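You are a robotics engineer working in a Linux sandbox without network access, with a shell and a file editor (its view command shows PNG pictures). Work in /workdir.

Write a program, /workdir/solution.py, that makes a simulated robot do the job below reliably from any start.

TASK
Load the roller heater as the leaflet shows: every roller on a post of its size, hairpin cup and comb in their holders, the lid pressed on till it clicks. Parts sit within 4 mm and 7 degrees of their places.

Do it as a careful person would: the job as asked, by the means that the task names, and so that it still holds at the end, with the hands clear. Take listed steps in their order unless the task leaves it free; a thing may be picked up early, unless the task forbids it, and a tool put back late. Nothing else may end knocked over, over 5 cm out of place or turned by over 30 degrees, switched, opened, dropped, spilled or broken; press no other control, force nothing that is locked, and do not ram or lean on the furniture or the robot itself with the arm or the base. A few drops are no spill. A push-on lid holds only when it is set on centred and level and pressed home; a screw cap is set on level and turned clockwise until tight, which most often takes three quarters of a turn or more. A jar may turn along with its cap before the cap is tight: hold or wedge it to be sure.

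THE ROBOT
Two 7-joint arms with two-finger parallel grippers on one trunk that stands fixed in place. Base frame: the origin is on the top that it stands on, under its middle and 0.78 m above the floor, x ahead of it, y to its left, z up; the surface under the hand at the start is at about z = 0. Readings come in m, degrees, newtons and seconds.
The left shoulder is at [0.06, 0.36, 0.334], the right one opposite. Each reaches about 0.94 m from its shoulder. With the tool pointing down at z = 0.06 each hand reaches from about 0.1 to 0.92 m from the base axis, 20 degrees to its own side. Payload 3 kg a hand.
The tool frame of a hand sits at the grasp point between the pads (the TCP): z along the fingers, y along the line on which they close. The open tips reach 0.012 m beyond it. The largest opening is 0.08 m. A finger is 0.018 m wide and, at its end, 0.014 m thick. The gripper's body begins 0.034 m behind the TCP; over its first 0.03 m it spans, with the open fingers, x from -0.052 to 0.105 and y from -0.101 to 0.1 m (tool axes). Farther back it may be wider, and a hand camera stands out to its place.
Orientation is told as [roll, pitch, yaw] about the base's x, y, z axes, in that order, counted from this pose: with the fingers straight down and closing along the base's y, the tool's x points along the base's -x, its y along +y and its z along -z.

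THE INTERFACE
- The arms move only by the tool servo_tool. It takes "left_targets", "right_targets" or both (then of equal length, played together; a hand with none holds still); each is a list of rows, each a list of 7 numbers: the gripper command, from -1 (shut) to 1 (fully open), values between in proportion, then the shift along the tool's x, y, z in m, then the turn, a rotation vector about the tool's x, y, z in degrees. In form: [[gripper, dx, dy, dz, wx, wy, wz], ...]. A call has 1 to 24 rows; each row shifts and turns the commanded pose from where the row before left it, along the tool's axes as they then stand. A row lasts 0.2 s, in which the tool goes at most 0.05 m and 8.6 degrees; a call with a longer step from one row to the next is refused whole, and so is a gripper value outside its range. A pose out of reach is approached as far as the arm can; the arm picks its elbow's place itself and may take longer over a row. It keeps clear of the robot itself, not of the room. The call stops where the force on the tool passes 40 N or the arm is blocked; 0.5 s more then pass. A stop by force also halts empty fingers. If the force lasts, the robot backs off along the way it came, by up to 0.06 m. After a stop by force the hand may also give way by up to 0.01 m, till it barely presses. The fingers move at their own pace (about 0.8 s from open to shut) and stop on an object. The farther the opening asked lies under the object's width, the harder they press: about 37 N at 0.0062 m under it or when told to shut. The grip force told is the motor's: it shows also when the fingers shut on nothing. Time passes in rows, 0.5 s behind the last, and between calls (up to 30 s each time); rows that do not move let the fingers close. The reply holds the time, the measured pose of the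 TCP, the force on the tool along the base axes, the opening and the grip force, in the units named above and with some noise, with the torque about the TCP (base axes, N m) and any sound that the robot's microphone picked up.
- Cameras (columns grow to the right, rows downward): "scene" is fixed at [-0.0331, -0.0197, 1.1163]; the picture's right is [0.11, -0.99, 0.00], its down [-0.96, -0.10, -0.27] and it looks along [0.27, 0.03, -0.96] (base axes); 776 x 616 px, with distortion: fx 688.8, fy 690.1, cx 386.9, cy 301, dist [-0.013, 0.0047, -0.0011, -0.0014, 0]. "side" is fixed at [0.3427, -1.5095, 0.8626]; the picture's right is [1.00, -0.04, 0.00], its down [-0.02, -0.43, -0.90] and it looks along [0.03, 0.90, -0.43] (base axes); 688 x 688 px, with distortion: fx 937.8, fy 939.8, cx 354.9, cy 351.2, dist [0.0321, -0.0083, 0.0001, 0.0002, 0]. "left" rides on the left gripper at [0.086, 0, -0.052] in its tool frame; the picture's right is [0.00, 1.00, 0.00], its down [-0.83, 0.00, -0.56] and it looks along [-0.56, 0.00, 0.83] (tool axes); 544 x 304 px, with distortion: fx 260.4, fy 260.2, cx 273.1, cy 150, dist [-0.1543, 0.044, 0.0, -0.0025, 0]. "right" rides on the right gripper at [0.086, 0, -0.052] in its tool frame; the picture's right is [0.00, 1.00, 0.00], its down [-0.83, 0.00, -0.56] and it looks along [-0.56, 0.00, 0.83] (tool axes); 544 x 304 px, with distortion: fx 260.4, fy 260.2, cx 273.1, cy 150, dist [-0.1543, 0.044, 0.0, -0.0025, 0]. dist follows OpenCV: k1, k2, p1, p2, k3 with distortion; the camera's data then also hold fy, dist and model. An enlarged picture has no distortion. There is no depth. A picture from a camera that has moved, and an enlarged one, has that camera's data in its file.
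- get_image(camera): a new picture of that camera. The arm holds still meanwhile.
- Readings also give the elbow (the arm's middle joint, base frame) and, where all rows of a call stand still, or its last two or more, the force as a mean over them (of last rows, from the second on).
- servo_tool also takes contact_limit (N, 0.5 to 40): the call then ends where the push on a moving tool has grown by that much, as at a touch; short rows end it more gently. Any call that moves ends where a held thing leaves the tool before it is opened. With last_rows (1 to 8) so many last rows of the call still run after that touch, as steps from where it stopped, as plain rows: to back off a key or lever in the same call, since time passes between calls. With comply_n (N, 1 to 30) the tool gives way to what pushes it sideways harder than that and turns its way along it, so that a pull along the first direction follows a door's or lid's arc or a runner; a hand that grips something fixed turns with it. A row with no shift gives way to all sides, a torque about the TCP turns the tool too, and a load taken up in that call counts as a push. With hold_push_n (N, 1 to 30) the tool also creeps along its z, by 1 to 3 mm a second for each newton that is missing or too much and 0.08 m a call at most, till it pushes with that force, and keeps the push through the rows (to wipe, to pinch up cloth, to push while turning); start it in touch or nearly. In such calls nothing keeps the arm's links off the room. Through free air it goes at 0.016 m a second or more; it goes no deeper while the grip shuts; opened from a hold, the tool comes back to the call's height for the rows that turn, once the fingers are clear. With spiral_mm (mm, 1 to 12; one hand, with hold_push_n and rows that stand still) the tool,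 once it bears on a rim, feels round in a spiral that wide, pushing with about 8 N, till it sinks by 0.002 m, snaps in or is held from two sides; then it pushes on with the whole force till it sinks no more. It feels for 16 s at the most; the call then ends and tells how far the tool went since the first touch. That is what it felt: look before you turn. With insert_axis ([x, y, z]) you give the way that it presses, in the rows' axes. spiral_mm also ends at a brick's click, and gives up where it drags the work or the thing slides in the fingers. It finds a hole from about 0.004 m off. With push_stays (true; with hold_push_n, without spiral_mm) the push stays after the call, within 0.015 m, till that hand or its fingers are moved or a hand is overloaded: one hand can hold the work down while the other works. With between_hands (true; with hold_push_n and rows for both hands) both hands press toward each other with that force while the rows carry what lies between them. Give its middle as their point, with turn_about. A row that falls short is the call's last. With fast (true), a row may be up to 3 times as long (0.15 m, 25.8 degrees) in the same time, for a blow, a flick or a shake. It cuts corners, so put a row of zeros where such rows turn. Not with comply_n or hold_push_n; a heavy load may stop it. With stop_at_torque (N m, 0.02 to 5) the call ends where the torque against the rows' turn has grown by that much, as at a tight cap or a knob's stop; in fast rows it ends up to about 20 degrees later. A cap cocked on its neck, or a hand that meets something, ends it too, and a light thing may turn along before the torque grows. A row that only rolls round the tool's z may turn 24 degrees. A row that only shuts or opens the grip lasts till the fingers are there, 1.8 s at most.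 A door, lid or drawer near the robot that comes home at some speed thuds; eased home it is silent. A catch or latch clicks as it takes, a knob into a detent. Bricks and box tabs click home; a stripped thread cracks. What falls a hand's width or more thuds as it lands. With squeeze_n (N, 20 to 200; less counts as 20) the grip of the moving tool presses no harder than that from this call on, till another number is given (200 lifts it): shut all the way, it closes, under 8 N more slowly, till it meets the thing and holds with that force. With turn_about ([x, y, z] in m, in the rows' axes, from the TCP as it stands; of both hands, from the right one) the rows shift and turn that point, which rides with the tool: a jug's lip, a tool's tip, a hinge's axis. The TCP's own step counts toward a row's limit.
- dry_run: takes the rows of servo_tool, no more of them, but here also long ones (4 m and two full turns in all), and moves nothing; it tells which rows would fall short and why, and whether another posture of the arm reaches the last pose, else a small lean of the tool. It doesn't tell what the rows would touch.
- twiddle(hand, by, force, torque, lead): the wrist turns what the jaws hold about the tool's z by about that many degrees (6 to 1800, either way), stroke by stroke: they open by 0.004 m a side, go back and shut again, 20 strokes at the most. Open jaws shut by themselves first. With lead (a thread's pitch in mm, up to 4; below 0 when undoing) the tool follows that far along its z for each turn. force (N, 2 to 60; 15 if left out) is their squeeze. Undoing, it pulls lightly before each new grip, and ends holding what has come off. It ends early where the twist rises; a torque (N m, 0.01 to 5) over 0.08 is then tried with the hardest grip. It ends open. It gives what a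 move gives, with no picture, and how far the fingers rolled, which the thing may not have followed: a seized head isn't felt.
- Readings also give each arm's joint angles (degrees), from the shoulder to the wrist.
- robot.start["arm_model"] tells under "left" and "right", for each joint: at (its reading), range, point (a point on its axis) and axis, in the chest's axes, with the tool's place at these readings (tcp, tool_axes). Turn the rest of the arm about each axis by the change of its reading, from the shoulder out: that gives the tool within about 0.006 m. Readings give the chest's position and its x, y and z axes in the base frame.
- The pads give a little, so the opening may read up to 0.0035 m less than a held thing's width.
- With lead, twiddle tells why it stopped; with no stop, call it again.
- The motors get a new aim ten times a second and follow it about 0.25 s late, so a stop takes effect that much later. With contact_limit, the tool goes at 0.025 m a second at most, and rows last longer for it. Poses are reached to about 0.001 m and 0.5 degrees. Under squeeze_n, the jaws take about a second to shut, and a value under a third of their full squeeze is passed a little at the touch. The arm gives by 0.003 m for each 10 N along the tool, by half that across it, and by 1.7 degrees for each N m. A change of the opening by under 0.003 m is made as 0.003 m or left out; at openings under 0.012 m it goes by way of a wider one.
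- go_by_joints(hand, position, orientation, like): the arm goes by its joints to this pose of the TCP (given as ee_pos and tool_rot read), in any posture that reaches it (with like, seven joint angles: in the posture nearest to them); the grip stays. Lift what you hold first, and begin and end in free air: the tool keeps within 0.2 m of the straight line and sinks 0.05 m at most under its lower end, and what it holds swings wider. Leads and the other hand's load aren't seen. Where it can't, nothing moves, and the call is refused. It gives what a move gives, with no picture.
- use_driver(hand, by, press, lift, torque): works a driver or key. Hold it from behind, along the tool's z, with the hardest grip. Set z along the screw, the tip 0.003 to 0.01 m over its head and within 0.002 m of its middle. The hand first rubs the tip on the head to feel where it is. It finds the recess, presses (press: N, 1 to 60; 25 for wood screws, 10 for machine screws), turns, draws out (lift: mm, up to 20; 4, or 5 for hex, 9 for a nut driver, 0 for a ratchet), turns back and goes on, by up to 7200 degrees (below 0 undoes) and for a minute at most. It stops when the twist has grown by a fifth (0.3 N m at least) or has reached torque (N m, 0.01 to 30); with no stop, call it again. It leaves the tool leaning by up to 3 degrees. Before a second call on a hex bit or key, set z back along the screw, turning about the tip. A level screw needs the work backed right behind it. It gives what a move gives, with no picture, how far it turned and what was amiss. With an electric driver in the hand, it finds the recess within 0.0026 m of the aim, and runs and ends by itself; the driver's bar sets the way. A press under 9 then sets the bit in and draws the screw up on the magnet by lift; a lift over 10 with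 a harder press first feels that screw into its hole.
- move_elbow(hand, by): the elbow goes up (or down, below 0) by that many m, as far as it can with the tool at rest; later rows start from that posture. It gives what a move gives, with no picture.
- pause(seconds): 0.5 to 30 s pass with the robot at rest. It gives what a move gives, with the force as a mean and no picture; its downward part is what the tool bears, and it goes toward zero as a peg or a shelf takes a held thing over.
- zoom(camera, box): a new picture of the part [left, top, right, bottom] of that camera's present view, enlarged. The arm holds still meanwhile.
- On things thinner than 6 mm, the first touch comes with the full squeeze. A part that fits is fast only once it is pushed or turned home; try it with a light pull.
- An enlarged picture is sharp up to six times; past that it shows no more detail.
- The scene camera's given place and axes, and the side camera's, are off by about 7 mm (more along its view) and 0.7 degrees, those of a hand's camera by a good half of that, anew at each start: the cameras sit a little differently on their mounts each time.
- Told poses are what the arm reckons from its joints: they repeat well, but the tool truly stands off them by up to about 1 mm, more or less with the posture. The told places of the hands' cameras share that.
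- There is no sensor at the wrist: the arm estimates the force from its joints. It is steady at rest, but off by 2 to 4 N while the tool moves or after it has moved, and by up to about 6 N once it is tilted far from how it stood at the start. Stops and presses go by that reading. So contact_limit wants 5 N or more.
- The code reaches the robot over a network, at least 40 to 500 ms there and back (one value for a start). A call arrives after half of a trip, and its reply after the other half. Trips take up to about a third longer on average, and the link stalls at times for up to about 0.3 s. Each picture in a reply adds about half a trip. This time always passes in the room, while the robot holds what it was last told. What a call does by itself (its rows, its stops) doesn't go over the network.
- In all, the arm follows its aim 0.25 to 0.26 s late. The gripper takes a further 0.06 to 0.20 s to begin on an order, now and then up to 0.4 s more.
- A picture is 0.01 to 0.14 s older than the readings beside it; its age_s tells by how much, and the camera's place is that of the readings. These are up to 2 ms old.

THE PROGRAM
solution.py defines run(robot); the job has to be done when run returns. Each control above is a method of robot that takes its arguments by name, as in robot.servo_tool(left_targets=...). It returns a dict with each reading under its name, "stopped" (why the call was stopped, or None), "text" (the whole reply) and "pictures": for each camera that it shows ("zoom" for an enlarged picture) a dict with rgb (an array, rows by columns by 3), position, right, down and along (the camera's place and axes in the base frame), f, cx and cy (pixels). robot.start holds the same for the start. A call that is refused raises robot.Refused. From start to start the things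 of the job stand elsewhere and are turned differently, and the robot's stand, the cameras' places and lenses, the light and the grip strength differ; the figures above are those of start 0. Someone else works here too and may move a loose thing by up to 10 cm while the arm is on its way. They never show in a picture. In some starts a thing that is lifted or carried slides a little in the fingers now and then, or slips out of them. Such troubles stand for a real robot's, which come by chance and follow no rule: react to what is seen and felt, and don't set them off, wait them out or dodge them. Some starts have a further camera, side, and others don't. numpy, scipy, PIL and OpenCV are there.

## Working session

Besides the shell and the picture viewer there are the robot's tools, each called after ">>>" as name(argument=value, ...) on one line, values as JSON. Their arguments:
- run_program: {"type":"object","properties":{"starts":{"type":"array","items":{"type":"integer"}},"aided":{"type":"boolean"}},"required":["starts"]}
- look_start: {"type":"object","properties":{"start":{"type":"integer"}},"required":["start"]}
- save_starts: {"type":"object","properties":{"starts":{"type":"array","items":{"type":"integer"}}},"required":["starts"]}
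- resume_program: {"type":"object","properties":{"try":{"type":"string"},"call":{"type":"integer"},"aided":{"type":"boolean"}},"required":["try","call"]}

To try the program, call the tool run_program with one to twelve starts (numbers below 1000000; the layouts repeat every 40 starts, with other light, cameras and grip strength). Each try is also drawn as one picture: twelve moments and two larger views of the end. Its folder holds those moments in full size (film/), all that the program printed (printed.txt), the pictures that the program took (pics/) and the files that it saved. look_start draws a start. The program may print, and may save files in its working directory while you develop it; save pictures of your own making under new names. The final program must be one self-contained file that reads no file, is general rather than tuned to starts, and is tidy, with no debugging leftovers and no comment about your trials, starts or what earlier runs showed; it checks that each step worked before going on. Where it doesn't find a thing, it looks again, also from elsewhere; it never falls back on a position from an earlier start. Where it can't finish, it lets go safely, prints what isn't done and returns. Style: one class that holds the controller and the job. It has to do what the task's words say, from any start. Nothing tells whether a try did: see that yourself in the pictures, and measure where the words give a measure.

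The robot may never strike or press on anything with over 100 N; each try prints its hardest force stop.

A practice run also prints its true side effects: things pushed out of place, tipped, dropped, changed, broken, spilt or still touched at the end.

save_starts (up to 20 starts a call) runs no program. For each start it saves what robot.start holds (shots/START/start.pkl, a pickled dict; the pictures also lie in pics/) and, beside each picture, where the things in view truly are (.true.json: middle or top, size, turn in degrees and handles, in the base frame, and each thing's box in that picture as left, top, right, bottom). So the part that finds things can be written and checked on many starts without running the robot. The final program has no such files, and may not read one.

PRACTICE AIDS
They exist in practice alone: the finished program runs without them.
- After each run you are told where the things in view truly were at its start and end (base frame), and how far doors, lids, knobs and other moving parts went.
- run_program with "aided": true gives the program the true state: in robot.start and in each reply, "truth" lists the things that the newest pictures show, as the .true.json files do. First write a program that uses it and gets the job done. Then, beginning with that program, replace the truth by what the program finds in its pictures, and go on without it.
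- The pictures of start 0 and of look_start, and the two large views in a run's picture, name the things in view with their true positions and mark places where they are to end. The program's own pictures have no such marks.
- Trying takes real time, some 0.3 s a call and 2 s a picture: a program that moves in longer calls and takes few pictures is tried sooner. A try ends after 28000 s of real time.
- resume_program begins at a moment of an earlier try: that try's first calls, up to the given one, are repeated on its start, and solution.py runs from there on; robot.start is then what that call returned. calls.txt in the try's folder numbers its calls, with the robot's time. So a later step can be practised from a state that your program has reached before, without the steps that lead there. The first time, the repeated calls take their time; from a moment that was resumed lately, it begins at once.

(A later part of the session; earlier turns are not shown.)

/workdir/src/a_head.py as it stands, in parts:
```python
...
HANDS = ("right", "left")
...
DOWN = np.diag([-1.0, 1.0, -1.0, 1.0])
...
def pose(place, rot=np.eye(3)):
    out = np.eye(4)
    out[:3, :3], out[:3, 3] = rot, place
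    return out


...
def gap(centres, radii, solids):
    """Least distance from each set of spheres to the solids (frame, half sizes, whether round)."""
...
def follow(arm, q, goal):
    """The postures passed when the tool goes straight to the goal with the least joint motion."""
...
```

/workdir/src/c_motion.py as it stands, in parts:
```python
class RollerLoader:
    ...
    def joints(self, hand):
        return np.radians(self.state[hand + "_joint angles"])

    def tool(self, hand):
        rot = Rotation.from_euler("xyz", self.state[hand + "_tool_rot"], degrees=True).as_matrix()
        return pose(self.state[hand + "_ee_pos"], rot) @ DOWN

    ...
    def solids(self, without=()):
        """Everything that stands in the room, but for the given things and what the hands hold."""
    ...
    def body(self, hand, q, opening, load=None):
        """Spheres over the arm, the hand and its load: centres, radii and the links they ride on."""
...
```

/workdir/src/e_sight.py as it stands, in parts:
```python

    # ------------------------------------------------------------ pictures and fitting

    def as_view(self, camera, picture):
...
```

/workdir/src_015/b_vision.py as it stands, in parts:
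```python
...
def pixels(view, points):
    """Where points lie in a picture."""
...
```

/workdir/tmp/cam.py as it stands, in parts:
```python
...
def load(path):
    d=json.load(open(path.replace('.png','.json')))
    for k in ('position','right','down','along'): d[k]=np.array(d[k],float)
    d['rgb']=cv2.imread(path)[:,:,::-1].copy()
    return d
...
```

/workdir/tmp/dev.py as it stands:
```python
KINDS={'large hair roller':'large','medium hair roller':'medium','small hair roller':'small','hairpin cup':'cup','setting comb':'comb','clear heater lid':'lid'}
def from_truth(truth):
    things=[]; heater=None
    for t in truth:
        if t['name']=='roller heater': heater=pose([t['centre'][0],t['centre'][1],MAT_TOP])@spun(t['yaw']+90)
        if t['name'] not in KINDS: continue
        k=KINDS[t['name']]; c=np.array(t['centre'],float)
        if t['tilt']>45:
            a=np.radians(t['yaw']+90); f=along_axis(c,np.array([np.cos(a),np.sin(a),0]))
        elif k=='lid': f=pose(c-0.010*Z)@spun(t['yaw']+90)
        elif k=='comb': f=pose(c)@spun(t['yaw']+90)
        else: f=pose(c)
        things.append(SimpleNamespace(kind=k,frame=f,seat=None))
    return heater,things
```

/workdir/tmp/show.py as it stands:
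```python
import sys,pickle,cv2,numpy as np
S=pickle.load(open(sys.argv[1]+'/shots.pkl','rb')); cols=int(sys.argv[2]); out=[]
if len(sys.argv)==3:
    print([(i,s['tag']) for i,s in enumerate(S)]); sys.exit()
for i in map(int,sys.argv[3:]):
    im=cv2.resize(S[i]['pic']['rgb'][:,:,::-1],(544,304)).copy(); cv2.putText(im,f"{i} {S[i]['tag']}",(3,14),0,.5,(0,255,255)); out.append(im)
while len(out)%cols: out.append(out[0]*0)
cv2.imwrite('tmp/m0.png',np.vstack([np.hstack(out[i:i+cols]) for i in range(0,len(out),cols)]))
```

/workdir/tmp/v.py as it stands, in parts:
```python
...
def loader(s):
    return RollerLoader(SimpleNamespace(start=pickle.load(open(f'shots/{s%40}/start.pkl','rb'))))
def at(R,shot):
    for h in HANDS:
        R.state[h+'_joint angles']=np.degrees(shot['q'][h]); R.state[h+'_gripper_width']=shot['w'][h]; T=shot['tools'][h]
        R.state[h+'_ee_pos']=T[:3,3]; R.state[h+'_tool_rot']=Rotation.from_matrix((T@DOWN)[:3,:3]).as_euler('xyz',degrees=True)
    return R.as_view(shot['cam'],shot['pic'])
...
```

```bash
cd /workdir; grep -vE "SNAP" runs/016_start62/log.txt | awk '/lying/{f=1} f' | cut -c1-260 | head -90
```

```text
TAKE large [ 0.1102 -0.223   0.0198] lying left 11.8 0.007 
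  #111 servo l {} t=210.9 p=[0.1614, -0.2012, 0.1499] rot=[-0.2, -12.1, -156.2] F=[-2.5, -0.1, -0.9] T=[0.01, -0.27, -0.01] w=0.0777 g=0.1 stop=None []
  SIGHT large moved [0.2 2.  2.2] err [-0.6  0.9  2. ] [1. 1.]
  #117 servo l {} t=220.6 p=[0.1109, -0.2209, 0.0634] rot=[-2.1, -17.7, -90.5] F=[-1.1, 0.0, 0.4] T=[-0.11, -0.09, -0.02] w=0.0777 g=0.2 stop=None []
  SIGHT large moved [-0.   0.1 -0.3] err [-0.6  1.   1.6] [0.96 1.  ]
  #119 servo l {} t=221.9 p=[0.1104, -0.2209, 0.0475] rot=[-2.1, -17.7, -91.5] F=[-0.5, 0.1, 1.3] T=[-0.12, -0.14, 0.09] w=0.0777 g=0.0 stop=None []
  #120 servo l {'contact_limit': 10} t=223.7 p=[0.1111, -0.2212, 0.0249] rot=[-1.6, -17.8, -91.4] F=[-2.0, 1.7, 6.5] T=[0.02, -0.42, 0.19] w=0.0777 g=0.0 stop=None []
  #121 servo l {'squeeze_n': 40} t=225.6 p=[0.111, -0.2212, 0.0234] rot=[-1.9, -17.7, -91.8] F=[0.5, -0.5, 2.2] T=[-0.12, 0.09, -0.05] w=0.0518 g=36.1 stop=None []
  #122 servo l {} t=227.0 p=[0.1084, -0.2209, 0.0225] rot=[-1.9, -17.7, -92.0] F=[-5.7, 0.7, 2.2] T=[-0.13, -0.18, 0.02] w=0.077 g=0.1 stop=None []
Setback: the left hand did not get hold of the large part
  #123 servo l {} t=228.9 p=[0.1091, -0.2201, 0.1479] rot=[-1.8, -17.7, -91.8] F=[-1.8, 0.2, -1.6] T=[-0.27, -0.2, -0.08] w=0.0777 g=0.1 stop=None []
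HEATER MOVES [ 1.4 -0.  -0.1] 0.161004482488639
  GONE large [ 0.1104 -0.221   0.0216] None 0.3333333333333333 err [-6.6 -0.   1.6]
SURVEY shots 42 45 missing {} seated 3
TAKE large [ 0.1165 -0.2225  0.0202] lying left 12.3 0.0054 
  SIGHT large moved [-0.3  1.3  1.8] err [-0.8 -0.2  2.1] [1. 1.]
  #139 servo l {} t=257.0 p=[0.1169, -0.2218, 0.0624] rot=[-1.6, -17.6, -90.9] F=[-1.8, -0.1, 0.5] T=[-0.02, -0.29, 0.11] w=0.0777 g=0.1 stop=None []
  SIGHT large moved [ 0.3  0.4 -0.4] err [-0.5  0.2  1.7] [0.98 1.  ]
  #141 servo l {} t=258.4 p=[0.1169, -0.2211, 0.0477] rot=[-1.4, -17.8, -91.4] F=[-1.3, -1.5, 1.0] T=[0.0, -0.14, 0.0] w=0.0777 g=0.1 stop=None []
  #142 servo l {'contact_limit': 10} t=260.5 p=[0.1168, -0.2205, 0.0245] rot=[-1.4, -17.7, -91.2] F=[-2.1, -0.3, 1.4] T=[-0.13, -0.31, 0.07] w=0.0777 g=0.1 stop=stopped in row 1 (left hand): the force on the tool changed by as much as was asked; the commanded 
Setback: the left hand ended 2 mm from its goal (stopped in row 1 (left hand): the force on the tool changed by as much as was asked; the commanded pose now lies on the row's line, as far along as the tool got)
  #143 servo l {} t=262.3 p=[0.1169, -0.221, 0.1479] rot=[-1.5, -17.7, -91.3] F=[-1.4, -0.4, 0.0] T=[-0.17, -0.26, -0.04] w=0.0777 g=0.1 stop=None []
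SURVEY shots 49 52 missing {} seated 3
TAKE large [ 0.1193 -0.2211  0.0215] lying left 11.8 0.0069 
  SIGHT large moved [-3.  -0.   1.1] err [-0.7 -0.1  2.7] [1. 1.]
  #154 servo l {} t=278.3 p=[0.1162, -0.2214, 0.0633] rot=[-1.5, -17.9, -91.3] F=[-0.7, 0.7, 0.6] T=[-0.16, 0.02, 0.04] w=0.0777 g=0.1 stop=None []
  SIGHT large moved [ 0.2  0.2 -0.9] err [-0.5  0.1  1.8] [0.98 1.  ]
  #156 servo l {} t=279.6 p=[0.1171, -0.221, 0.0472] rot=[-1.5, -17.8, -91.3] F=[-0.7, 0.5, 0.4] T=[-0.18, -0.04, -0.03] w=0.0777 g=0.1 stop=None []
  #157 servo l {'contact_limit': 10} t=281.8 p=[0.1168, -0.2206, 0.0245] rot=[-1.4, -17.8, -91.2] F=[-1.8, -0.1, 3.1] T=[-0.08, -0.3, 0.14] w=0.0777 g=0.0 stop=stopped in row 2 (left hand): the force on the tool changed by as much as was asked; the commanded p
Setback: the left hand ended 2 mm from its goal (stopped in row 2 (left hand): the force on the tool changed by as much as was asked; the commanded pose now lies on the row's line, as far along as the tool got)
  #158 servo l {} t=283.6 p=[0.1167, -0.2212, 0.1484] rot=[-1.4, -17.9, -91.3] F=[-1.6, -0.1, -1.4] T=[-0.16, -0.34, -0.2] w=0.0777 g=0.0 stop=None []
SURVEY shots 55 58 missing {} seated 3
TAKE large [ 0.1193 -0.221   0.0216] lying left 11.8 0.0069 
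  SIGHT large moved [-2.7 -0.   1.1] err [-0.4 -0.1  2.8] [1. 1.]
  #169 servo l {} t=299.7 p=[0.1174, -0.2214, 0.0641] rot=[-1.6, -17.9, -91.1] F=[-1.4, 0.5, 0.1] T=[-0.14, -0.16, 0.0] w=0.0777 g=0.0 stop=None []
  SIGHT large moved [-0.1  0.5 -0.7] err [-0.6  0.4  2.1] [0.97 1.  ]
  #171 servo l {} t=301.0 p=[0.1171, -0.2207, 0.0474] rot=[-1.6, -17.8, -92.2] F=[-2.7, -0.1, 1.2] T=[-0.13, -0.29, 0.07] w=0.0777 g=0.1 stop=None []
  #172 servo l {'contact_limit': 10} t=302.8 p=[0.1173, -0.2209, 0.0244] rot=[-1.3, -17.8, -92.0] F=[0.3, 1.3, 4.4] T=[-0.01, -0.2, 0.16] w=0.0777 g=0.1 stop=None []
  #173 servo l {'squeeze_n': 40} t=304.6 p=[0.1159, -0.2212, 0.0233] rot=[-1.8, -17.7, -92.1] F=[-1.6, 0.7, 3.1] T=[-0.21, 0.0, 0.04] w=0.0514 g=36.1 stop=None []
  #174 servo l {} t=305.8 p=[0.1132, -0.2205, 0.0234] rot=[-1.9, -17.6, -92.3] F=[-7.2, -0.1, 1.3] T=[-0.06, -0.04, -0.18] w=0.0766 g=0.1 stop=None []
Setback: the left hand did not get hold of the large part
  #175 servo l {} t=307.6 p=[0.1129, -0.221, 0.1479] rot=[-1.8, -17.7, -92.1] F=[-1.2, -1.7, -1.2] T=[0.03, -0.12, -0.09] w=0.0773 g=0.1 stop=None []
HEATER MOVES [ 3.1 -0.  -0. ] 0.34491473192352723
  GONE large [ 0.1164 -0.2206  0.0221] None 0.3333333333333333 err [-6.6 -0.6  2.1]
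SURVEY shots 61 64 missing {} seated 3
TAKE large [ 0.1219 -0.2212  0.0205] lying left 12.2 0.0061 
  SIGHT large moved [0.6 1.5 1.9] err [-0.5  0.3  2.4] [1. 1.]
  #190 servo l {} t=333.4 p=[0.1232, -0.2192, 0.0634] rot=[-1.7, -9.2, -91.8] F=[-3.1, -0.9, 0.5] T=[-0.04, -0.33, 0.15] w=0.0773 g=0.1 stop=None []
  SIGHT large moved [ 0.2 -0.  -0.3] err [-0.3  0.3  2.1] [0.99 1.  ]
  #192 servo l {} t=334.8 p=[0.1232, -0.2202, 0.0482] rot=[-1.4, -8.8, -91.9] F=[-0.9, 0.1, 0.7] T=[-0.13, -0.1, 0.03] w=0.0773 g=0.2 stop=None []
  #193 servo l {'contact_limit': 10} t=336.5 p=[0.123, -0.2195, 0.0235] rot=[-1.3, -8.8, -91.8] F=[-1.2, -1.2, 1.8] T=[0.07, -0.17, 0.08] w=0.0773 g=0.0 stop=None []
  #194 servo l {'squeeze_n': 40} t=338.4 p=[0.1229, -0.2195, 0.0234] rot=[-1.3, -8.8, -91.8] F=[-1.3, -1.3, 1.8] T=[0.07, -0.18, 0.07] w=0.0525 g=35.5 stop=None []
  #195 servo l {} t=339.7 p=[0.1229, -0.2195, 0.0235] rot=[-1.3, -8.8, -91.8] F=[-1.9, -0.3, 2.9] T=[-0.04, -0.22, 0.04] w=0.0777 g=0.1 stop=None []
Setback: the left hand did not get hold of the large part
  #196 servo l {} t=341.6 p=[0.1231, -0.2192, 0.1483] rot=[-1.3, -8.8, -91.8] F=[-1.4, 0.1, -0.6] T=[0.01, -0.2, -0.08] w=0.0777 g=0.0 stop=None []
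  GONE large [ 0.1227 -0.2197  0.0221] None 0.31521491983740046 err [-8.3  0.3  2.1]
SURVEY shots 68 71 missing {} seated 3
TAKE large [ 0.1306 -0.2209  0.0202] lying left 12.0 0.0058 
  SIGHT large moved [0.1 1.8 1.8] err [-0.3  0.9  2. ] [1. 1.]
  #212 servo l {} t=369.4 p=[0.1309, -0.219, 0.0627] rot=[-1.4, -9.1, -91.1] F=[-2.5, 0.7, -0.1] T=[-0.1, -0.38, 0.04] w=0.0777 g=0.0 stop=None []
  SIGHT large moved [ 0.3 -0.2 -0. ] err [-0.   0.7  2. ] [0.98 1.  ]
  #214 servo l {} t=370.8 p=[0.1313, -0.2195, 0.0474] rot=[-1.5, -8.9, -91.1] F=[0.2, -1.3, 2.6] T=[0.17, 0.08, -0.07] w=0.0777 g=0.1 stop=None []
  #215 servo l {'contact_limit': 10} t=372.5 p=[0.131, -0.2189, 0.0238] rot=[-1.4, -8.9, -91.1] F=[-2.4, -0.1, 3.0] T=[-0.02, -0.26, -0.02] w=0.0777 g=0.1 stop=None []
  #216 servo l {'squeeze_n': 40} t=374.4 p=[0.1305, -0.2192, 0.0234] rot=[-1.2, -8.8, -90.9] F=[-2.0, 1.0, 2.9] T=[-0.16, -0.27, 0.06] w=0.0525 g=36.2 stop=None []
  #217 servo l {} t=375.7 p=[0.1302, -0.219, 0.0239] rot=[-1.5, -9.0, -90.9] F=[-3.3, -0.1, 1.7] T=[-0.07, -0.17, 0.0] w=0.0773 g=0.0 stop=None []
Setback: the left hand did not get hold of the large part
  #218 servo l {} t=377.7 p=[0.1299, -0.2187, 0.1479] rot=[-1.6, -9.0, -90.8] F=[-1.7, -1.5, -1.6] T=[0.06, -0.06, -0.13] w=0.0777 g=0.0 stop=None []
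  GONE large [ 0.131  -0.2193  0.022 ] None 0.3333333333333333 err [-5.   0.7  2. ]
SURVEY shots 75 78 missing {} seated 3
TAKE large [ 0.1358 -0.2207  0.0205] lying left 11.9 0.0067 
  SIGHT large moved [0.3 1.7 1.5] err [0.1 1.  2. ] [1. 1.]
  #234 servo l {} t=405.6 p=[0.1357, -0.2189, 0.0628] rot=[-1.6, 0.2, -89.1] F=[-1.4, 0.1, 1.9] T=[-0.11, -0.15, 0.05] w=0.0777 g=0.1 stop=None []
  SIGHT large moved [-0.1 -0.   0.1] err [0.  1.  2.1] [1. 1.]
  #236 servo l {} t=407.0 p=[0.1359, -0.2194, 0.0486] rot=[-1.6, 0.2, -89.7] F=[-1.6, 0.0, -1.0] T=[-0.1, -0.19, -0.03] w=0.0777 g=0.1 stop=None []
  #237 servo l {'contact_limit': 10} t=408.7 p=[0.1357, -0.2188, 0.0234] rot=[-1.6, 0.2, -89.7] F=[-2.0, 0.7, 0.7] T=[-0.15, -0.2, 0.02] w=0.0777 g=0.1 stop=None []
  #238 servo l {'squeeze_n': 40} t=410.8 p=[0.1327, -0.2191, 0.0233] rot=[-2.0, 0.1, -89.9] F=[-7.7, -0.3, 1.8] T=[-0.02, -0.15, -0.21] w=0.0525 g=36.3 stop=None []
  #239 servo l {} t=412.5 p=[0.1328, -0.219, 0.0233] rot=[-1.9, 0.1, -89.8] F=[-2.3, -0.7, 1.1] T=[-0.01, -0.36, -0.07] w=0.0777 g=0.4 stop=None []
Setback: the left hand did not get hold of the large part
  #240 servo l {} t=414.3 p=[0.1329, -0.2184, 0.1476] rot=[-2.0, 0.1, -89.8] F=[-2.6, -1.1, -0.2] T=[0.06, -0.32, 0.03] w=0.0777 g=0.0 stop=None []
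HEATER MOVES [ 1.2  0.  -0. ] 0.1377143844961927
SURVEY shots 82 85 missing {} seated 3
TAKE large [ 0.1403 -0.2188  0.0219] lying left 9.6 0.0032 
  #248 servo l {} t=429.3 p=[0.3988, 0.5967, 0.5307] rot=[0.0, 0.1, -0.1] F=[0.1, -0.8, 0.5] T=[0.12, -0.07, 0.05] w=0.0559 g=0.1 stop=None []
  SIGHT large moved [-3.5 -1.   0.9] err [-1.2 -0.8  2.8] [1. 1.]
  #253 servo l {} t=437.4 p=[0.1561, -0.2191, 0.0639] rot=[0.1, 18.8, 1.0] F=[-3.6, 0.9, 0.4] T=[-0.25, -0.53, 0.13] w=0.0559 g=0.0 stop=None []
  SIGHT large moved [ 0.2 -0.2 -1. ] err [-1.1 -1.   1.8] [1. 1.]
Setback: no room for the fingers at the large part
  #255 servo l {} t=439.6 p=[0.156, -0.2193, 0.1483] rot=[0.0, 18.8, 1.0] F=[-3.4, -0.6, -1.1] T=[0.0, -0.24, -0.12] w=0.0559 g=0.1 stop=None []
Not loaded: large (1), medium (3), small (3), cup (1), comb (1), lid (1)
```

```bash
cd /workdir; grep -vE "SNAP" runs/016_start44/log.txt | grep -B9 -A2 "Setback: the left" | cut -c1-290 | head -120
```

```text
  #338 servo r {} t=559.1 p=[0.405, 0.3535, 0.1591] rot=[-0.1, -0.3, 89.5] F=[-2.0, 2.5, -1.1] T=[-0.28, -0.34, 0.01] w=0.0257 g=0.1 stop=None []
SURVEY shots 103 106 missing {} seated 11
TAKE comb [0.199  0.3298 0.029 ]  left 12.6 0.01 
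  #346 servo l {} t=571.3 p=[0.3986, 0.5972, 0.5306] rot=[-0.1, 0.1, -0.1] F=[0.5, -1.1, 1.2] T=[0.08, 0.19, -0.05] w=0.0207 g=0.0 stop=None []
  SIGHT comb moved [-0.2 -3.8  0. ] err [ 0.8 -2.   0.1] [0.99 1.  ]
  #350 servo l {} t=577.9 p=[0.198, 0.2738, 0.086] rot=[0.1, 48.1, -89.9] F=[-0.9, 0.4, 0.8] T=[0.04, -0.12, -0.18] w=0.0207 g=0.0 stop=None []
  SIGHT comb moved [0.5 1.1 0.1] err [ 1.3 -0.9  0.1] [0.92 1.  ]
  #352 servo l {} t=579.3 p=[0.1995, 0.2752, 0.0707] rot=[0.1, 48.0, -89.9] F=[-0.9, -1.0, 1.6] T=[-0.12, -0.21, -0.21] w=0.0207 g=0.1 stop=None []
  #353 servo l {'contact_limit': 10} t=581.3 p=[0.1992, 0.2749, 0.047] rot=[0.4, 47.6, -89.7] F=[-1.0, -0.3, 0.6] T=[0.05, 0.05, -0.06] w=0.0207 g=0.0 stop=stopped in row 1 (left hand): the force on the tool changed by as much as was asked; the commanded pose now lies on the row's line, as
Setback: the left hand ended 1 mm from its goal (stopped in row 1 (left hand): the force on the tool changed by as much as was asked; the commanded pose now lies on the row's line, as far along as the tool got)
  #354 servo l {} t=583.1 p=[0.2005, 0.2751, 0.1479] rot=[0.2, 47.7, -89.8] F=[-0.3, -1.7, -2.0] T=[0.54, -0.07, 0.01] w=0.0207 g=0.1 stop=None []
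SURVEY shots 109 112 missing {} seated 11
TAKE comb [0.199  0.3296 0.0291]  left 12.7 0.0099 
  SIGHT comb moved [ 0.1 -3.7  0. ] err [ 1.1 -2.1  0.2] [0.97 1.  ]
  #363 servo l {} t=597.1 p=[0.1987, 0.2742, 0.0865] rot=[0.2, 48.2, -89.9] F=[-1.6, -0.7, -0.2] T=[-0.03, -0.16, -0.18] w=0.0207 g=0.0 stop=None []
  SIGHT comb moved [-0.1  1.3  0. ] err [ 1.  -0.8  0.2] [0.96 1.  ]
  #365 servo l {} t=598.4 p=[0.1994, 0.2758, 0.0714] rot=[0.1, 48.1, -90.0] F=[-1.0, 0.2, 0.3] T=[-0.09, -0.2, -0.13] w=0.0207 g=0.0 stop=None []
  #366 servo l {'contact_limit': 10} t=600.4 p=[0.1986, 0.276, 0.0479] rot=[0.2, 48.0, -90.0] F=[-1.1, -1.3, 0.2] T=[0.14, -0.08, -0.26] w=0.0207 g=0.1 stop=stopped in row 2 (left hand): the force on the tool passed its limit at 40 N (the readings are from after the stop); the commanded po
Setback: the left hand ended 2 mm from its goal (stopped in row 2 (left hand): the force on the tool passed its limit at 40 N (the readings are from after the stop); the commanded pose is now the measured one)
  #367 servo l {} t=602.1 p=[0.1985, 0.2755, 0.1483] rot=[0.2, 47.8, -89.9] F=[-0.1, -0.9, -2.6] T=[0.28, -0.02, -0.13] w=0.0207 g=0.1 stop=None []
SURVEY shots 115 118 missing {} seated 11
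TAKE comb [0.199  0.3301 0.0292]  left 12.6 0.0104 
  SIGHT comb moved [-0.4 -4.1  0. ] err [ 0.5 -2.   0.2] [0.89 1.  ]
  #376 servo l {} t=616.0 p=[0.1986, 0.2739, 0.0864] rot=[0.0, 48.3, -90.3] F=[-1.4, 0.1, 1.4] T=[0.09, -0.23, -0.17] w=0.0207 g=0.1 stop=None []
  SIGHT comb moved [0.5 1.  0. ] err [ 1.  -1.   0.2] [0.99 1.  ]
  #378 servo l {} t=617.3 p=[0.1996, 0.2752, 0.0713] rot=[0.0, 48.2, -90.3] F=[-2.3, -0.4, 0.2] T=[0.21, -0.17, -0.25] w=0.0207 g=0.0 stop=None []
  #379 servo l {'contact_limit': 10} t=619.2 p=[0.1988, 0.2747, 0.0491] rot=[0.1, 48.0, -90.3] F=[-0.5, 1.0, -0.3] T=[-0.04, 0.02, -0.1] w=0.0207 g=0.1 stop=stopped in row 1 (left hand): the force on the tool passed its limit at 50 N (the readings are from after the stop); the commanded po
Setback: the left hand ended 3 mm from its goal (stopped in row 1 (left hand): the force on the tool passed its limit at 50 N (the readings are from after the stop); the commanded pose is now the measured one)
  #380 servo l {} t=620.8 p=[0.1985, 0.2747, 0.1482] rot=[0.1, 47.8, -90.3] F=[-1.1, 0.2, -1.3] T=[0.24, -0.04, 0.01] w=0.0207 g=0.1 stop=None []
SURVEY shots 121 124 missing {} seated 11
TAKE comb [0.1989 0.3296 0.0292]  left 12.7 0.0099 
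  SIGHT comb moved [ 0.1 -3.3 -0. ] err [ 1.  -1.7  0.2] [0.99 1.  ]
  #389 servo l {} t=634.6 p=[0.1986, 0.2737, 0.0864] rot=[0.3, 48.2, -89.7] F=[0.2, -0.2, -0.4] T=[0.15, -0.11, -0.03] w=0.0207 g=0.1 stop=None []
  SIGHT comb moved [0.1 1.1 0. ] err [ 1.1 -0.7  0.2] [0.96 1.  ]
  #391 servo l {} t=635.9 p=[0.1997, 0.276, 0.0713] rot=[0.3, 48.1, -89.8] F=[-0.7, -1.1, 1.0] T=[0.06, -0.15, -0.11] w=0.0207 g=0.0 stop=None []
  #392 servo l {'contact_limit': 10} t=638.0 p=[0.1993, 0.2758, 0.0476] rot=[0.3, 48.0, -89.8] F=[-1.3, -1.1, -0.2] T=[0.21, 0.05, -0.19] w=0.0207 g=0.1 stop=stopped in row 2 (left hand): the force on the tool changed by as much as was asked; the commanded pose now lies on the row's line, 
Setback: the left hand ended 1 mm from its goal (stopped in row 2 (left hand): the force on the tool changed by as much as was asked; the commanded pose now lies on the row's line, as far along as the tool got)
  #393 servo l {} t=639.7 p=[0.2003, 0.2759, 0.1477] rot=[0.3, 47.8, -89.7] F=[-0.1, -1.4, -2.1] T=[0.28, 0.08, -0.14] w=0.0207 g=0.1 stop=None []
SURVEY shots 127 130 missing {} seated 11
TAKE comb [0.1989 0.3298 0.0292]  left 12.6 0.0101 
  SIGHT comb moved [ 0.3 -3.9 -0. ] err [ 1.2 -2.   0.2] [0.98 1.  ]
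  #402 servo l {} t=653.6 p=[0.1986, 0.2739, 0.0865] rot=[0.3, 48.2, -90.0] F=[-0.2, -0.8, 0.4] T=[0.03, -0.04, -0.15] w=0.0207 g=0.0 stop=None []
  SIGHT comb moved [-0.   0.9  0. ] err [ 1.2 -1.1  0.3] [0.88 1.  ]
  #404 servo l {} t=654.9 p=[0.1994, 0.2748, 0.071] rot=[0.2, 48.0, -89.5] F=[-0.6, -0.6, 0.7] T=[0.03, -0.03, -0.08] w=0.0207 g=0.0 stop=None []
  #405 servo l {'contact_limit': 10} t=656.8 p=[0.1994, 0.2751, 0.0484] rot=[0.3, 47.9, -89.5] F=[-1.6, -1.5, -2.4] T=[0.22, -0.1, -0.06] w=0.0207 g=0.0 stop=stopped in row 2 (left hand): the force on the tool passed its limit at 40 N (the readings are from after the stop); the commanded p
Setback: the left hand ended 2 mm from its goal (stopped in row 2 (left hand): the force on the tool passed its limit at 40 N (the readings are from after the stop); the commanded pose is now the measured one)
  #406 servo l {} t=658.4 p=[0.1997, 0.2742, 0.1481] rot=[0.3, 47.7, -89.5] F=[-0.9, -0.9, -2.5] T=[0.31, -0.22, -0.1] w=0.0207 g=0.0 stop=None []
SURVEY shots 133 136 missing {} seated 11
TAKE comb [0.199  0.3298 0.0293]  left 12.6 0.0101 
  SIGHT comb moved [-0.3 -3.6 -0. ] err [ 0.6 -1.8  0.3] [0.9 1. ]
  #415 servo l {} t=672.3 p=[0.1987, 0.2747, 0.0868] rot=[0.2, 48.3, -90.2] F=[-1.1, -1.0, 0.7] T=[0.11, -0.19, -0.06] w=0.0207 g=0.0 stop=None []
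  SIGHT comb moved [0.5 0.8 0. ] err [ 1.2 -0.9  0.3] [0.94 1.  ]
  #417 servo l {} t=673.7 p=[0.1997, 0.2752, 0.0714] rot=[0.1, 48.0, -89.7] F=[-2.3, -1.3, 0.7] T=[0.08, -0.08, -0.05] w=0.0207 g=0.0 stop=None []
  #418 servo l {'contact_limit': 10} t=675.6 p=[0.1993, 0.2756, 0.0484] rot=[0.1, 47.9, -89.7] F=[-1.4, 0.0, 0.4] T=[-0.06, -0.19, -0.2] w=0.0207 g=0.0 stop=stopped in row 2 (left hand): the force on the tool passed its limit at 46 N (the readings are from after the stop); the commanded po
Setback: the left hand ended 2 mm from its goal (stopped in row 2 (left hand): the force on the tool passed its limit at 46 N (the readings are from after the stop); the commanded pose is now the measured one)
  #419 servo l {} t=677.1 p=[0.1989, 0.2753, 0.148] rot=[0.2, 47.6, -89.7] F=[-1.7, -1.4, -2.2] T=[0.16, -0.1, -0.19] w=0.0207 g=0.1 stop=None []
SURVEY shots 139 142 missing {} seated 11
```

```bash
cd /workdir; python tmp/show.py runs/016_start62 3 | tr ',' '\n' | grep -B1 take | tr -d '\n' | cut -c1-900; python tmp/show.py runs/016_start62 2 40 41 79 80; python - <<'E'
import json
for t in json.load(open('/workdir/shots/22/pics/000_scene.true.json'))['things']: print(t)
E
```

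```text
 (18 'take large') (19 'take large')-- (25 'take large') (26 'take large')-- (32 'take large') (33 'take large')-- (40 'take large') (41 'take large')-- (47 'take large') (48 'take large')-- (53 'take large') (54 'take large')-- (59 'take large') (60 'take large')-- (66 'take large') (67 'take large')-- (73 'take large') (74 'take large')-- (80 'take large') (81 'take large')-- (86 'take large') (87 'take large')]
{'name': 'roller heater', 'centre': [0.295, 0.04, 0.052], 'size': [0.28, 0.22, 0.085], 'yaw': -90.0, 'tilt': 0, 'foot_top_z': [0.009, 0.094], 'box': [237, 249, 471, 439]}
{'name': 'large hair roller', 'centre': [0.111, -0.222, 0.02], 'size': [0.04, 0.04, 0.062], 'yaw': 85.0, 'tilt': 89, 'foot_top_z': [-0.006, 0.045], 'box': [557, 431, 598, 487]}
{'name': 'large hair roller', 'centre': [0.282, -0.155, 0.04], 'size': [0.04, 0.04, 0.062], 'yaw': -90.0, 'tilt': 0, 'foot_top_z': [0.009, 0.071], 'box': [485, 308, 522, 352]}
{'name': 'large hair roller', 'centre': [0.354, -0.227, 0.04], 'size': [0.04, 0.04, 0.062], 'yaw': -90.0, 'tilt': 0, 'foot_top_z': [0.009, 0.071], 'box': [529, 249, 568, 294]}
{'name': 'large hair roller', 'centre': [0.426, -0.155, 0.04], 'size': [0.04, 0.04, 0.062], 'yaw': -90.0, 'tilt': 0, 'foot_top_z': [0.009, 0.071], 'box': [468, 205, 503, 251]}
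{'name': 'medium hair roller', 'centre': [0.21, -0.155, 0.04], 'size': [0.032, 0.032, 0.062], 'yaw': -90.0, 'tilt': 0, 'foot_top_z': [0.009, 0.071], 'box': [498, 366, 530, 402]}
{'name': 'medium hair roller', 'centre': [0.282, -0.299, 0.04], 'size': [0.032, 0.032, 0.062], 'yaw': -90.0, 'tilt': 0, 'foot_top_z': [0.009, 0.071], 'box': [595, 298, 632, 336]}
{'name': 'medium hair roller', 'centre': [0.426, -0.227, 0.04], 'size': [0.032, 0.032, 0.062], 'yaw': -90.0, 'tilt': 0, 'foot_top_z': [0.009, 0.071], 'box': [522, 202, 554, 242]}
{'name': 'small hair roller', 'centre': [0.122, -0.094, 0.012], 'size': [0.025, 0.025, 0.062], 'yaw': 91.0, 'tilt': 89, 'foot_top_z': [-0.006, 0.03], 'box': [460, 437, 488, 490]}
{'name': 'small hair roller', 'centre': [0.282, -0.227, 0.04], 'size': [0.025, 0.025, 0.062], 'yaw': -90.0, 'tilt': 0, 'foot_top_z': [0.009, 0.071], 'box': [545, 307, 573, 340]}
{'name': 'small hair roller', 'centre': [0.354, -0.155, 0.04], 'size': [0.025, 0.025, 0.062], 'yaw': -90.0, 'tilt': 0, 'foot_top_z': [0.009, 0.071], 'box': [482, 260, 507, 295]}
{'name': 'hairpin cup', 'centre': [0.354, -0.299, 0.032], 'size': [0.045, 0.045, 0.046], 'yaw': -90.0, 'tilt': 0, 'foot_top_z': [0.009, 0.055], 'box': [579, 246, 621, 289]}
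{'name': 'setting comb', 'centre': [0.21, 0.32, 0.029], 'size': [0.12, 0.005, 0.04], 'yaw': -90.0, 'tilt': 0, 'foot_top_z': [0.009, 0.049], 'box': [81, 422, 187, 443]}
{'name': 'clear heater lid', 'centre': [0.355, 0.342, 0.062], 'size': [0.262, 0.166, 0.105], 'yaw': -90.0, 'tilt': 0, 'foot_top_z': [0.009, 0.114], 'box': [20, 238, 223, 402]}
{'name': 'leaflet', 'centre': [0.61, 0.04, 0.133], 'size': [0.42, 0.193, 0.265], 'yaw': -90.0, 'tilt': 0, 'foot_top_z': [0.0, 0.265], 'box': [159, -17, 487, 215]}
{'name': 'iron heat dial', 'centre': [0.445, -0.485, 0.085], 'handles': [[0.445, -0.485, 0.086]], 'moves': 'turns', 'axis': [0.0, 0.0, -1.0], 'pivot': [0.445, -0.485, 0.08], 'now': 0.0, 'shut_open': [0.0, 270.0], 'box': [716, 160, 743, 188]}
```

View /workdir/tmp/m0.png

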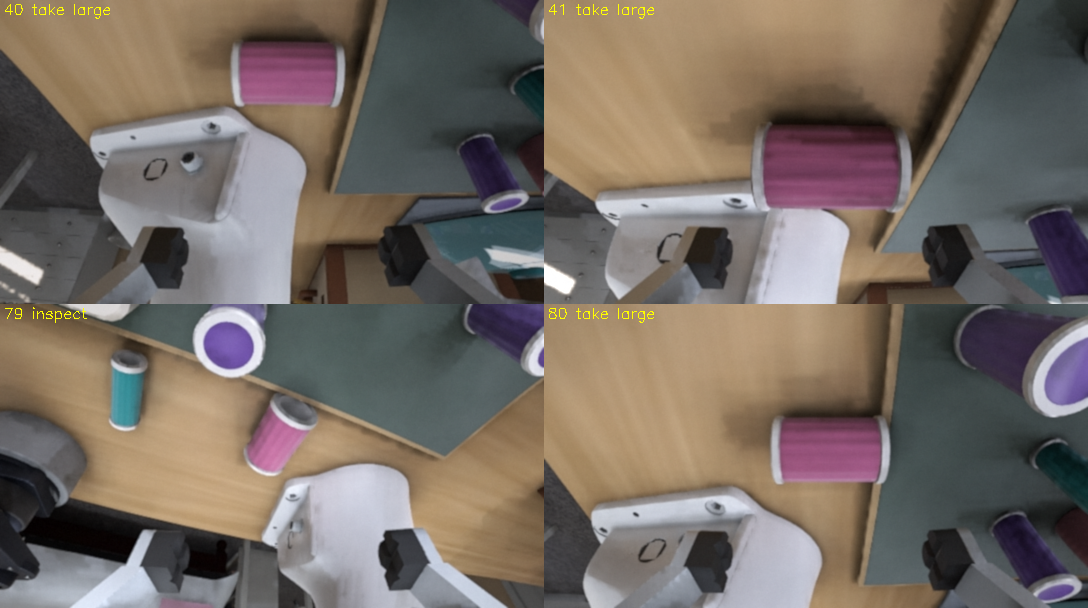

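```bash
cd /workdir; ls runs/016_start44/film; grep -vE "SNAP" runs/016_start44/log.txt | tail -42 | cut -c1-230; cat > tmp/g6.py <<'E'
exec(open('tmp/v.py').read())
R=loader(4); S=pickle.load(open('runs/016_start44/shots.pkl','rb')); sh=S[114]; at(R,sh); print(sh['tag'])
R.heater,R.mat,R.things=sh['heater'],sh['mat'],[SimpleNamespace(**t) for t in sh['things']]
def T(p,r): return pose(p,Rotation.from_euler('xyz',r,degrees=True).as_matrix())@DOWN
A=R.arms['left']; tool=T([0.1986, 0.276, 0.0479],[0.2, 48.0, -90.0]); print(tool)
print(np.degrees(R.joints('left')))
q=follow(A,R.joints('left'),tool)[-1]; print(np.degrees(q))
c,rad,l=R.body('left',q,.02)
for i,s in enumerate(R.solids()):
    g=np.array([gap(c[k][None],rad[k],[s]) for k in range(len(c))]); g[l<3]=1
    if g.min()<.03: k=g.argmin(); print(i,s[0][:3,3],s[1],'gap',round(g.min()*1000),'link',l[k],c[k]*1000,rad[k],(inv(tool)@np.r_[c[k],1])*1000)
E
OMP_NUM_THREADS=1 python tmp/g6.py
```

```text
00_0s.png
01_40s.png
02_73s.png
03_115s.png
04_149s.png
05_186s.png
06_250s.png
07_315s.png
08_390s.png
09_484s.png
10_633s.png
11_759s.png
  #417 servo l {} t=673.7 p=[0.1997, 0.2752, 0.0714] rot=[0.1, 48.0, -89.7] F=[-2.3, -1.3, 0.7] T=[0.08, -0.08, -0.05] w=0.0207 g=0.0 stop=None []
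  #418 servo l {'contact_limit': 10} t=675.6 p=[0.1993, 0.2756, 0.0484] rot=[0.1, 47.9, -89.7] F=[-1.4, 0.0, 0.4] T=[-0.06, -0.19, -0.2] w=0.0207 g=0.0 stop=stopped in row 2 (left hand): the force on the tool passed its limit at 4
Setback: the left hand ended 2 mm from its goal (stopped in row 2 (left hand): the force on the tool passed its limit at 46 N (the readings are from after the stop); the commanded pose is now the measured one)
  #419 servo l {} t=677.1 p=[0.1989, 0.2753, 0.148] rot=[0.2, 47.6, -89.7] F=[-1.7, -1.4, -2.2] T=[0.16, -0.1, -0.19] w=0.0207 g=0.1 stop=None []
SURVEY shots 139 142 missing {} seated 11
TAKE comb [0.1989 0.3298 0.0293]  left 12.6 0.0101 
  SIGHT comb moved [ 0.  -3.5  0. ] err [ 0.9 -1.7  0.3] [0.95 1.  ]
  #428 servo l {} t=691.1 p=[0.1988, 0.2746, 0.0858] rot=[0.0, 48.2, -90.2] F=[-0.6, -0.2, 1.7] T=[-0.07, -0.09, -0.13] w=0.0207 g=0.1 stop=None []
  SIGHT comb moved [0.1 0.7 0. ] err [ 1.  -1.   0.4] [0.88 1.  ]
  #430 servo l {} t=692.5 p=[0.1993, 0.275, 0.071] rot=[0.0, 48.1, -90.2] F=[-0.2, -1.0, 0.7] T=[0.09, -0.09, -0.13] w=0.0207 g=0.1 stop=None []
  #431 servo l {'contact_limit': 10} t=694.2 p=[0.1989, 0.2744, 0.0462] rot=[0.5, 47.2, -89.9] F=[-1.6, 1.2, 3.3] T=[-0.4, -0.17, -0.18] w=0.0207 g=0.1 stop=None []
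  #432 servo l {'squeeze_n': 40} t=695.5 p=[0.1988, 0.2751, 0.0462] rot=[0.0, 47.3, -90.2] F=[-1.3, -0.1, 0.8] T=[0.05, -0.08, 0.04] w=0.0051 g=37.9 stop=None []
  #433 servo l {} t=697.3 p=[0.1991, 0.2749, 0.1563] rot=[0.0, 48.1, -90.2] F=[-1.4, -0.9, -2.3] T=[0.26, -0.02, -0.11] w=0.0051 g=37.7 stop=None []
SEAT left 0 0.006 12.5 0.0017
  LOAD comb slid [1.2 0.  1.6] 0.0 err [-0.5  0.6 -0.1] [0.81 1.  ]
  #436 servo l {} t=701.3 p=[0.1974, 0.0401, 0.1702] rot=[0.1, 47.3, -90.0] F=[-1.1, 0.7, -1.0] T=[-0.04, -0.16, -0.05] w=0.0051 g=37.7 stop=None []
  #437 servo l {'contact_limit': 7} t=704.8 p=[0.197, 0.0404, 0.1015] rot=[0.1, 47.4, -90.0] F=[-1.0, -0.8, 2.0] T=[-0.08, -0.14, 0.02] w=0.0051 g=38.1 stop=None []
  #438 servo l {'contact_limit': 7} t=706.3 p=[0.1974, 0.0393, 0.0867] rot=[0.6, 47.2, -89.8] F=[-1.3, -1.3, 3.7] T=[-0.09, -0.24, -0.21] w=0.0051 g=38.2 stop=None []
  #439 servo l {} t=707.5 p=[0.1977, 0.0398, 0.0863] rot=[0.2, 47.1, -90.1] F=[-1.4, -1.2, 3.3] T=[-0.04, -0.34, -0.17] w=0.0109 g=0.0 stop=None []
  #440 servo l {} t=708.8 p=[0.1974, 0.0403, 0.1361] rot=[-0.1, 47.1, -90.3] F=[-1.3, -1.2, -1.7] T=[0.25, -0.24, -0.06] w=0.0109 g=0.1 stop=None []
SURVEY shots 146 149 missing {} seated 12
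TAKE lid [0.4053 0.353  0.0528]  right 1.1 0.0342 
  #447 servo r {} t=717.1 p=[0.3994, -0.5967, 0.5304] rot=[0.2, 0.1, 0.1] F=[-2.6, -0.7, -1.0] T=[-0.08, -0.37, 0.03] w=0.0296 g=0.0 stop=None []
  SIGHT lid moved [ 0.3  0.8 -0. ] err [-0.4  0.8  0.8] [1.   0.71]
  #452 servo r {} t=726.3 p=[0.4048, 0.3544, 0.1503] rot=[-0.1, -0.2, 89.8] F=[-1.5, 0.5, -1.9] T=[-0.06, -0.26, -0.11] w=0.0296 g=0.1 stop=None []
  SIGHT lid moved [-0.1 -0.2 -0. ] err [-0.6  0.6  0.8] [0.97 0.62]
  #454 servo r {} t=727.7 p=[0.4053, 0.3537, 0.1355] rot=[-0.2, -0.2, 89.8] F=[-0.6, -0.5, 0.2] T=[0.0, -0.11, -0.03] w=0.0296 g=0.1 stop=None []
  #455 servo r {'contact_limit': 10} t=729.5 p=[0.4049, 0.354, 0.1099] rot=[-0.1, -0.2, 89.8] F=[-1.9, 0.1, 0.6] T=[-0.01, -0.32, 0.02] w=0.0296 g=0.1 stop=None []
  #456 servo r {'squeeze_n': 40} t=730.6 p=[0.405, 0.354, 0.1101] rot=[-0.1, -0.2, 89.8] F=[-1.7, 0.2, 0.1] T=[0.18, -0.4, -0.04] w=0.0137 g=38.0 stop=None []
  #457 servo r {} t=732.3 p=[0.405, 0.3537, 0.2204] rot=[-0.1, -0.1, 89.8] F=[-2.8, 0.8, -5.5] T=[-0.27, -0.28, -0.09] w=0.0137 g=38.1 stop=None []
SEAT right 0 0 0.7 0.019
  LOAD lid slid [0. 0. 0.] 0.0 err [-0.   0.6  1.5] [0.91 0.52]
  #460 servo r {} t=737.4 p=[0.3052, 0.0491, 0.2278] rot=[0.2, -0.4, 89.8] F=[0.9, 0.3, -1.5] T=[0.04, -0.04, 0.02] w=0.0137 g=38.1 stop=None []
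  #461 servo r {'contact_limit': 7} t=738.3 p=[0.305, 0.049, 0.2262] rot=[0.2, -0.4, 89.8] F=[0.2, -0.5, -1.9] T=[0.02, -0.15, 0.09] w=0.0137 g=38.0 stop=None []
  #462 servo r {'contact_limit': 7} t=742.8 p=[0.3053, 0.0493, 0.1451] rot=[-0.1, -0.3, 89.8] F=[-0.2, -0.3, -1.1] T=[-0.12, -0.03, 0.01] w=0.0137 g=37.9 stop=stopped in row 18 (right hand): the force on the tool changed by as muc
  #463 servo r {'hold_push_n': 12} t=744.9 p=[0.3058, 0.0497, 0.1449] rot=[0.0, -0.2, 89.8] F=[-2.1, -4.2, 9.8] T=[-0.2, -0.1, -0.09] w=0.0137 g=38.1 stop=None []
  #464 servo r {'hold_push_n': 18} t=747.1 p=[0.3062, 0.0501, 0.145] rot=[0.1, -0.1, 89.8] F=[-2.8, -4.6, 15.9] T=[-0.44, -0.14, -0.01] w=0.0137 g=38.2 stop=None []
  #465 servo r {'hold_push_n': 24} t=749.3 p=[0.3054, 0.0492, 0.1442] rot=[-0.1, -0.3, 89.7] F=[-5.3, -8.3, 22.2] T=[-0.27, 0.12, 0.11] w=0.0137 g=38.1 stop=None ['heard: snap']
  #466 servo r {} t=751.9 p=[0.3054, 0.0492, 0.1442] rot=[-0.1, -0.3, 89.7] F=[-0.1, 0.0, -0.7] T=[-0.16, -0.18, -0.08] w=0.0199 g=0.0 stop=None []
  #467 servo r {} t=753.0 p=[0.3051, 0.0495, 0.1849] rot=[0.0, -0.3, 89.7] F=[-1.7, -0.5, -2.9] T=[-0.04, -0.09, 0.04] w=0.0199 g=0.0 stop=None []
SURVEY shots 153 156 missing {} seated 13
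The heater is loaded and its lid has clicked.
take comb
[[-0.    1.    0.    0.2 ]
 [ 0.67 -0.    0.74  0.28]
 [ 0.74  0.   -0.67  0.05]
 [ 0.    0.    0.    1.  ]]
[104.6  -2.8 -50.7 171.3 -33.3  58.   -5.1]
[106.03  13.28 -46.62 170.59 -21.59  43.97 -11.99]
0 [0.28 0.05 0.03] [0.11 0.14 0.02] gap 9 link 7 [190.4  206.23  55.55] 0.012 [ -41.   -8.  -57. 1000.]
1 [0.31 0.05 0.03] [0.08 0.13 0.02] gap 21 link 7 [206.35 194.3   66.3 ] 0.012 [ -41.    8.  -73. 1000.]
3 [0.2  0.09 0.03] [0.01 0.06 0.02] gap 26 link 7 [190.35 194.34  66.26] 0.012 [ -41.   -8.  -73. 1000.]
11 [0.25 0.14 0.05] [0.01 0.01 0.04] gap 26 link 6 [198.13 181.6  132.89] 0.045 [  -0.01   -0.03 -127.02 1000.  ]
16 [0.25 0.14 0.08] [0.01 0.01 0.03] gap 12 link 6 [198.13 181.6  132.89] 0.045 [  -0.01   -0.03 -127.02 1000.  ]
20 [0.41 0.35 0.05] [0.08 0.13 0.04] gap 21 link 7 [272.33 219.33  98.93] 0.028 [   0.   74.  -76. 1000.]
26 [0.2  0.33 0.03] [0.   0.06 0.02] gap 8 link 7 [215.62 283.09  46.9 ] 0.0065 [   4.   17.    6. 1000.]
```

View /workdir/runs/016_start44/film.png

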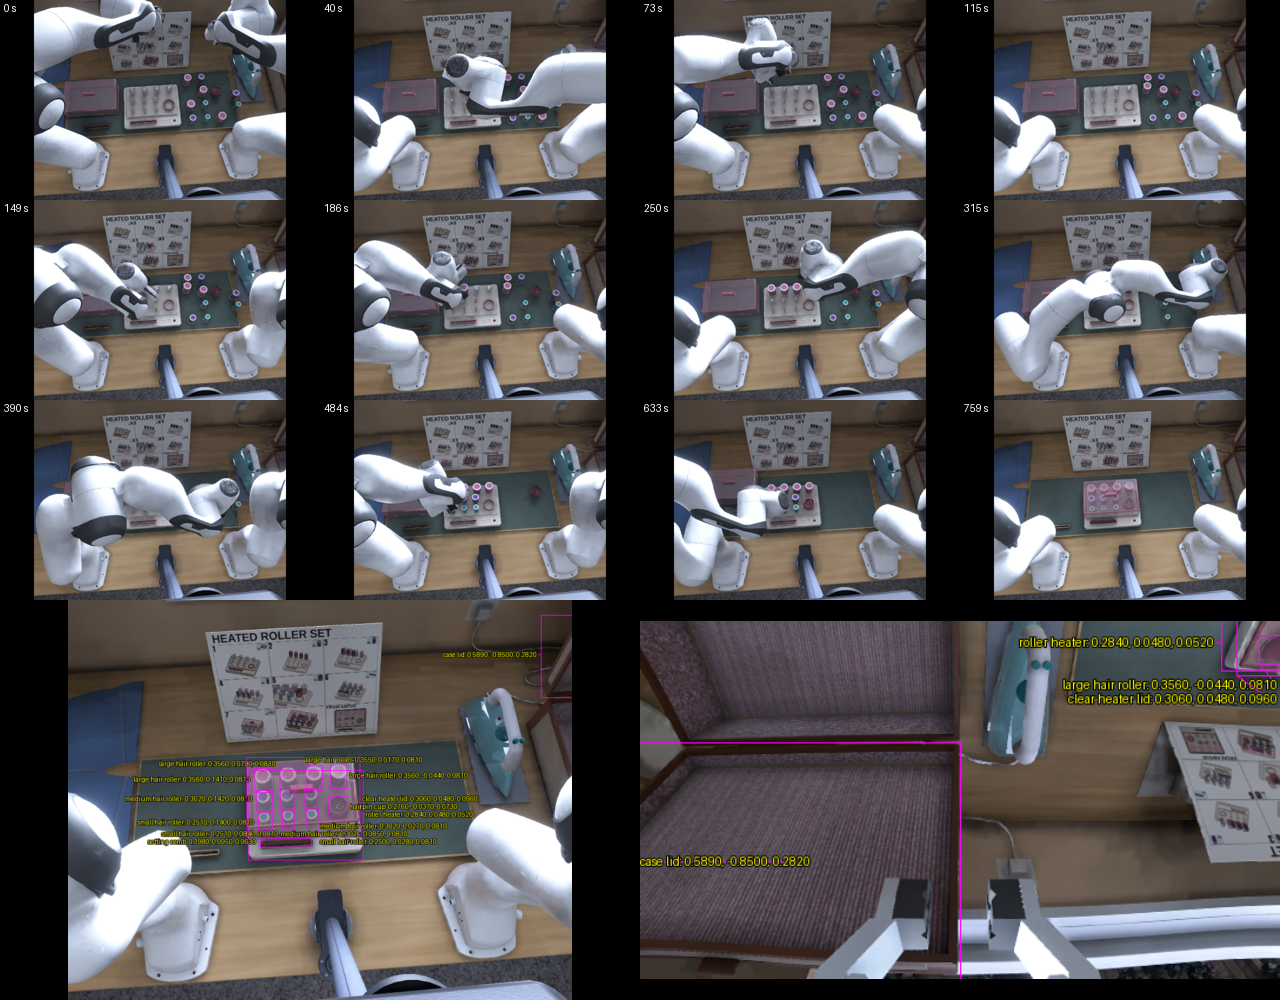

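```bash
cd /workdir; cat > tmp/g7.py <<'E'
exec(open('tmp/v.py').read())
out=[]
for s in (0,3,5,8,9,12,13,16,20,22):
    R=loader(s); P=R.robot.start['pictures']
    if 'side' not in P: continue
    R.mounts['side']=np.eye(4); R.whites['side']=np.ones(3); v=R.as_view('side',P['side'])
    for h in HANDS:
        c,rad,l=R.body(h,R.joints(h),.08); k=4
        m=pixels(v,(R.tool(h)@np.r_[0,0,-.1,1])[:3]); x0,y0=(m-60*1.6).astype(int); w=192
        if x0<0 or y0<0 or x0+w>v.rgb.shape[1]: continue
        im=cv2.resize(P['side']['rgb'][y0:y0+w,x0:x0+w,::-1],None,fx=2.5,fy=2.5,interpolation=cv2.INTER_CUBIC); im2=im.copy()
        for p,r,li,cc in zip(pixels(v,c),rad,l,c):
            if li>=6: cv2.circle(im2,tuple(((p-[x0,y0]+.5)*2.5).astype(int).tolist()),int(2.5*r*v.focus[0]/norm(cc-v.frame[:3,3])),(0,255,0) if li==7 else (0,0,255),1)
        cv2.putText(im,f'{s} {h}',(3,14),0,.5,(0,255,255)); out.append(np.hstack([im,im2]))
    if len(out)>=4: break
cv2.imwrite('tmp/m0.png',np.vstack([np.hstack(out[:2]),np.hstack(out[2:4])]))
E
OMP_NUM_THREADS=1 python tmp/g7.py
```

```text
(no output)
```

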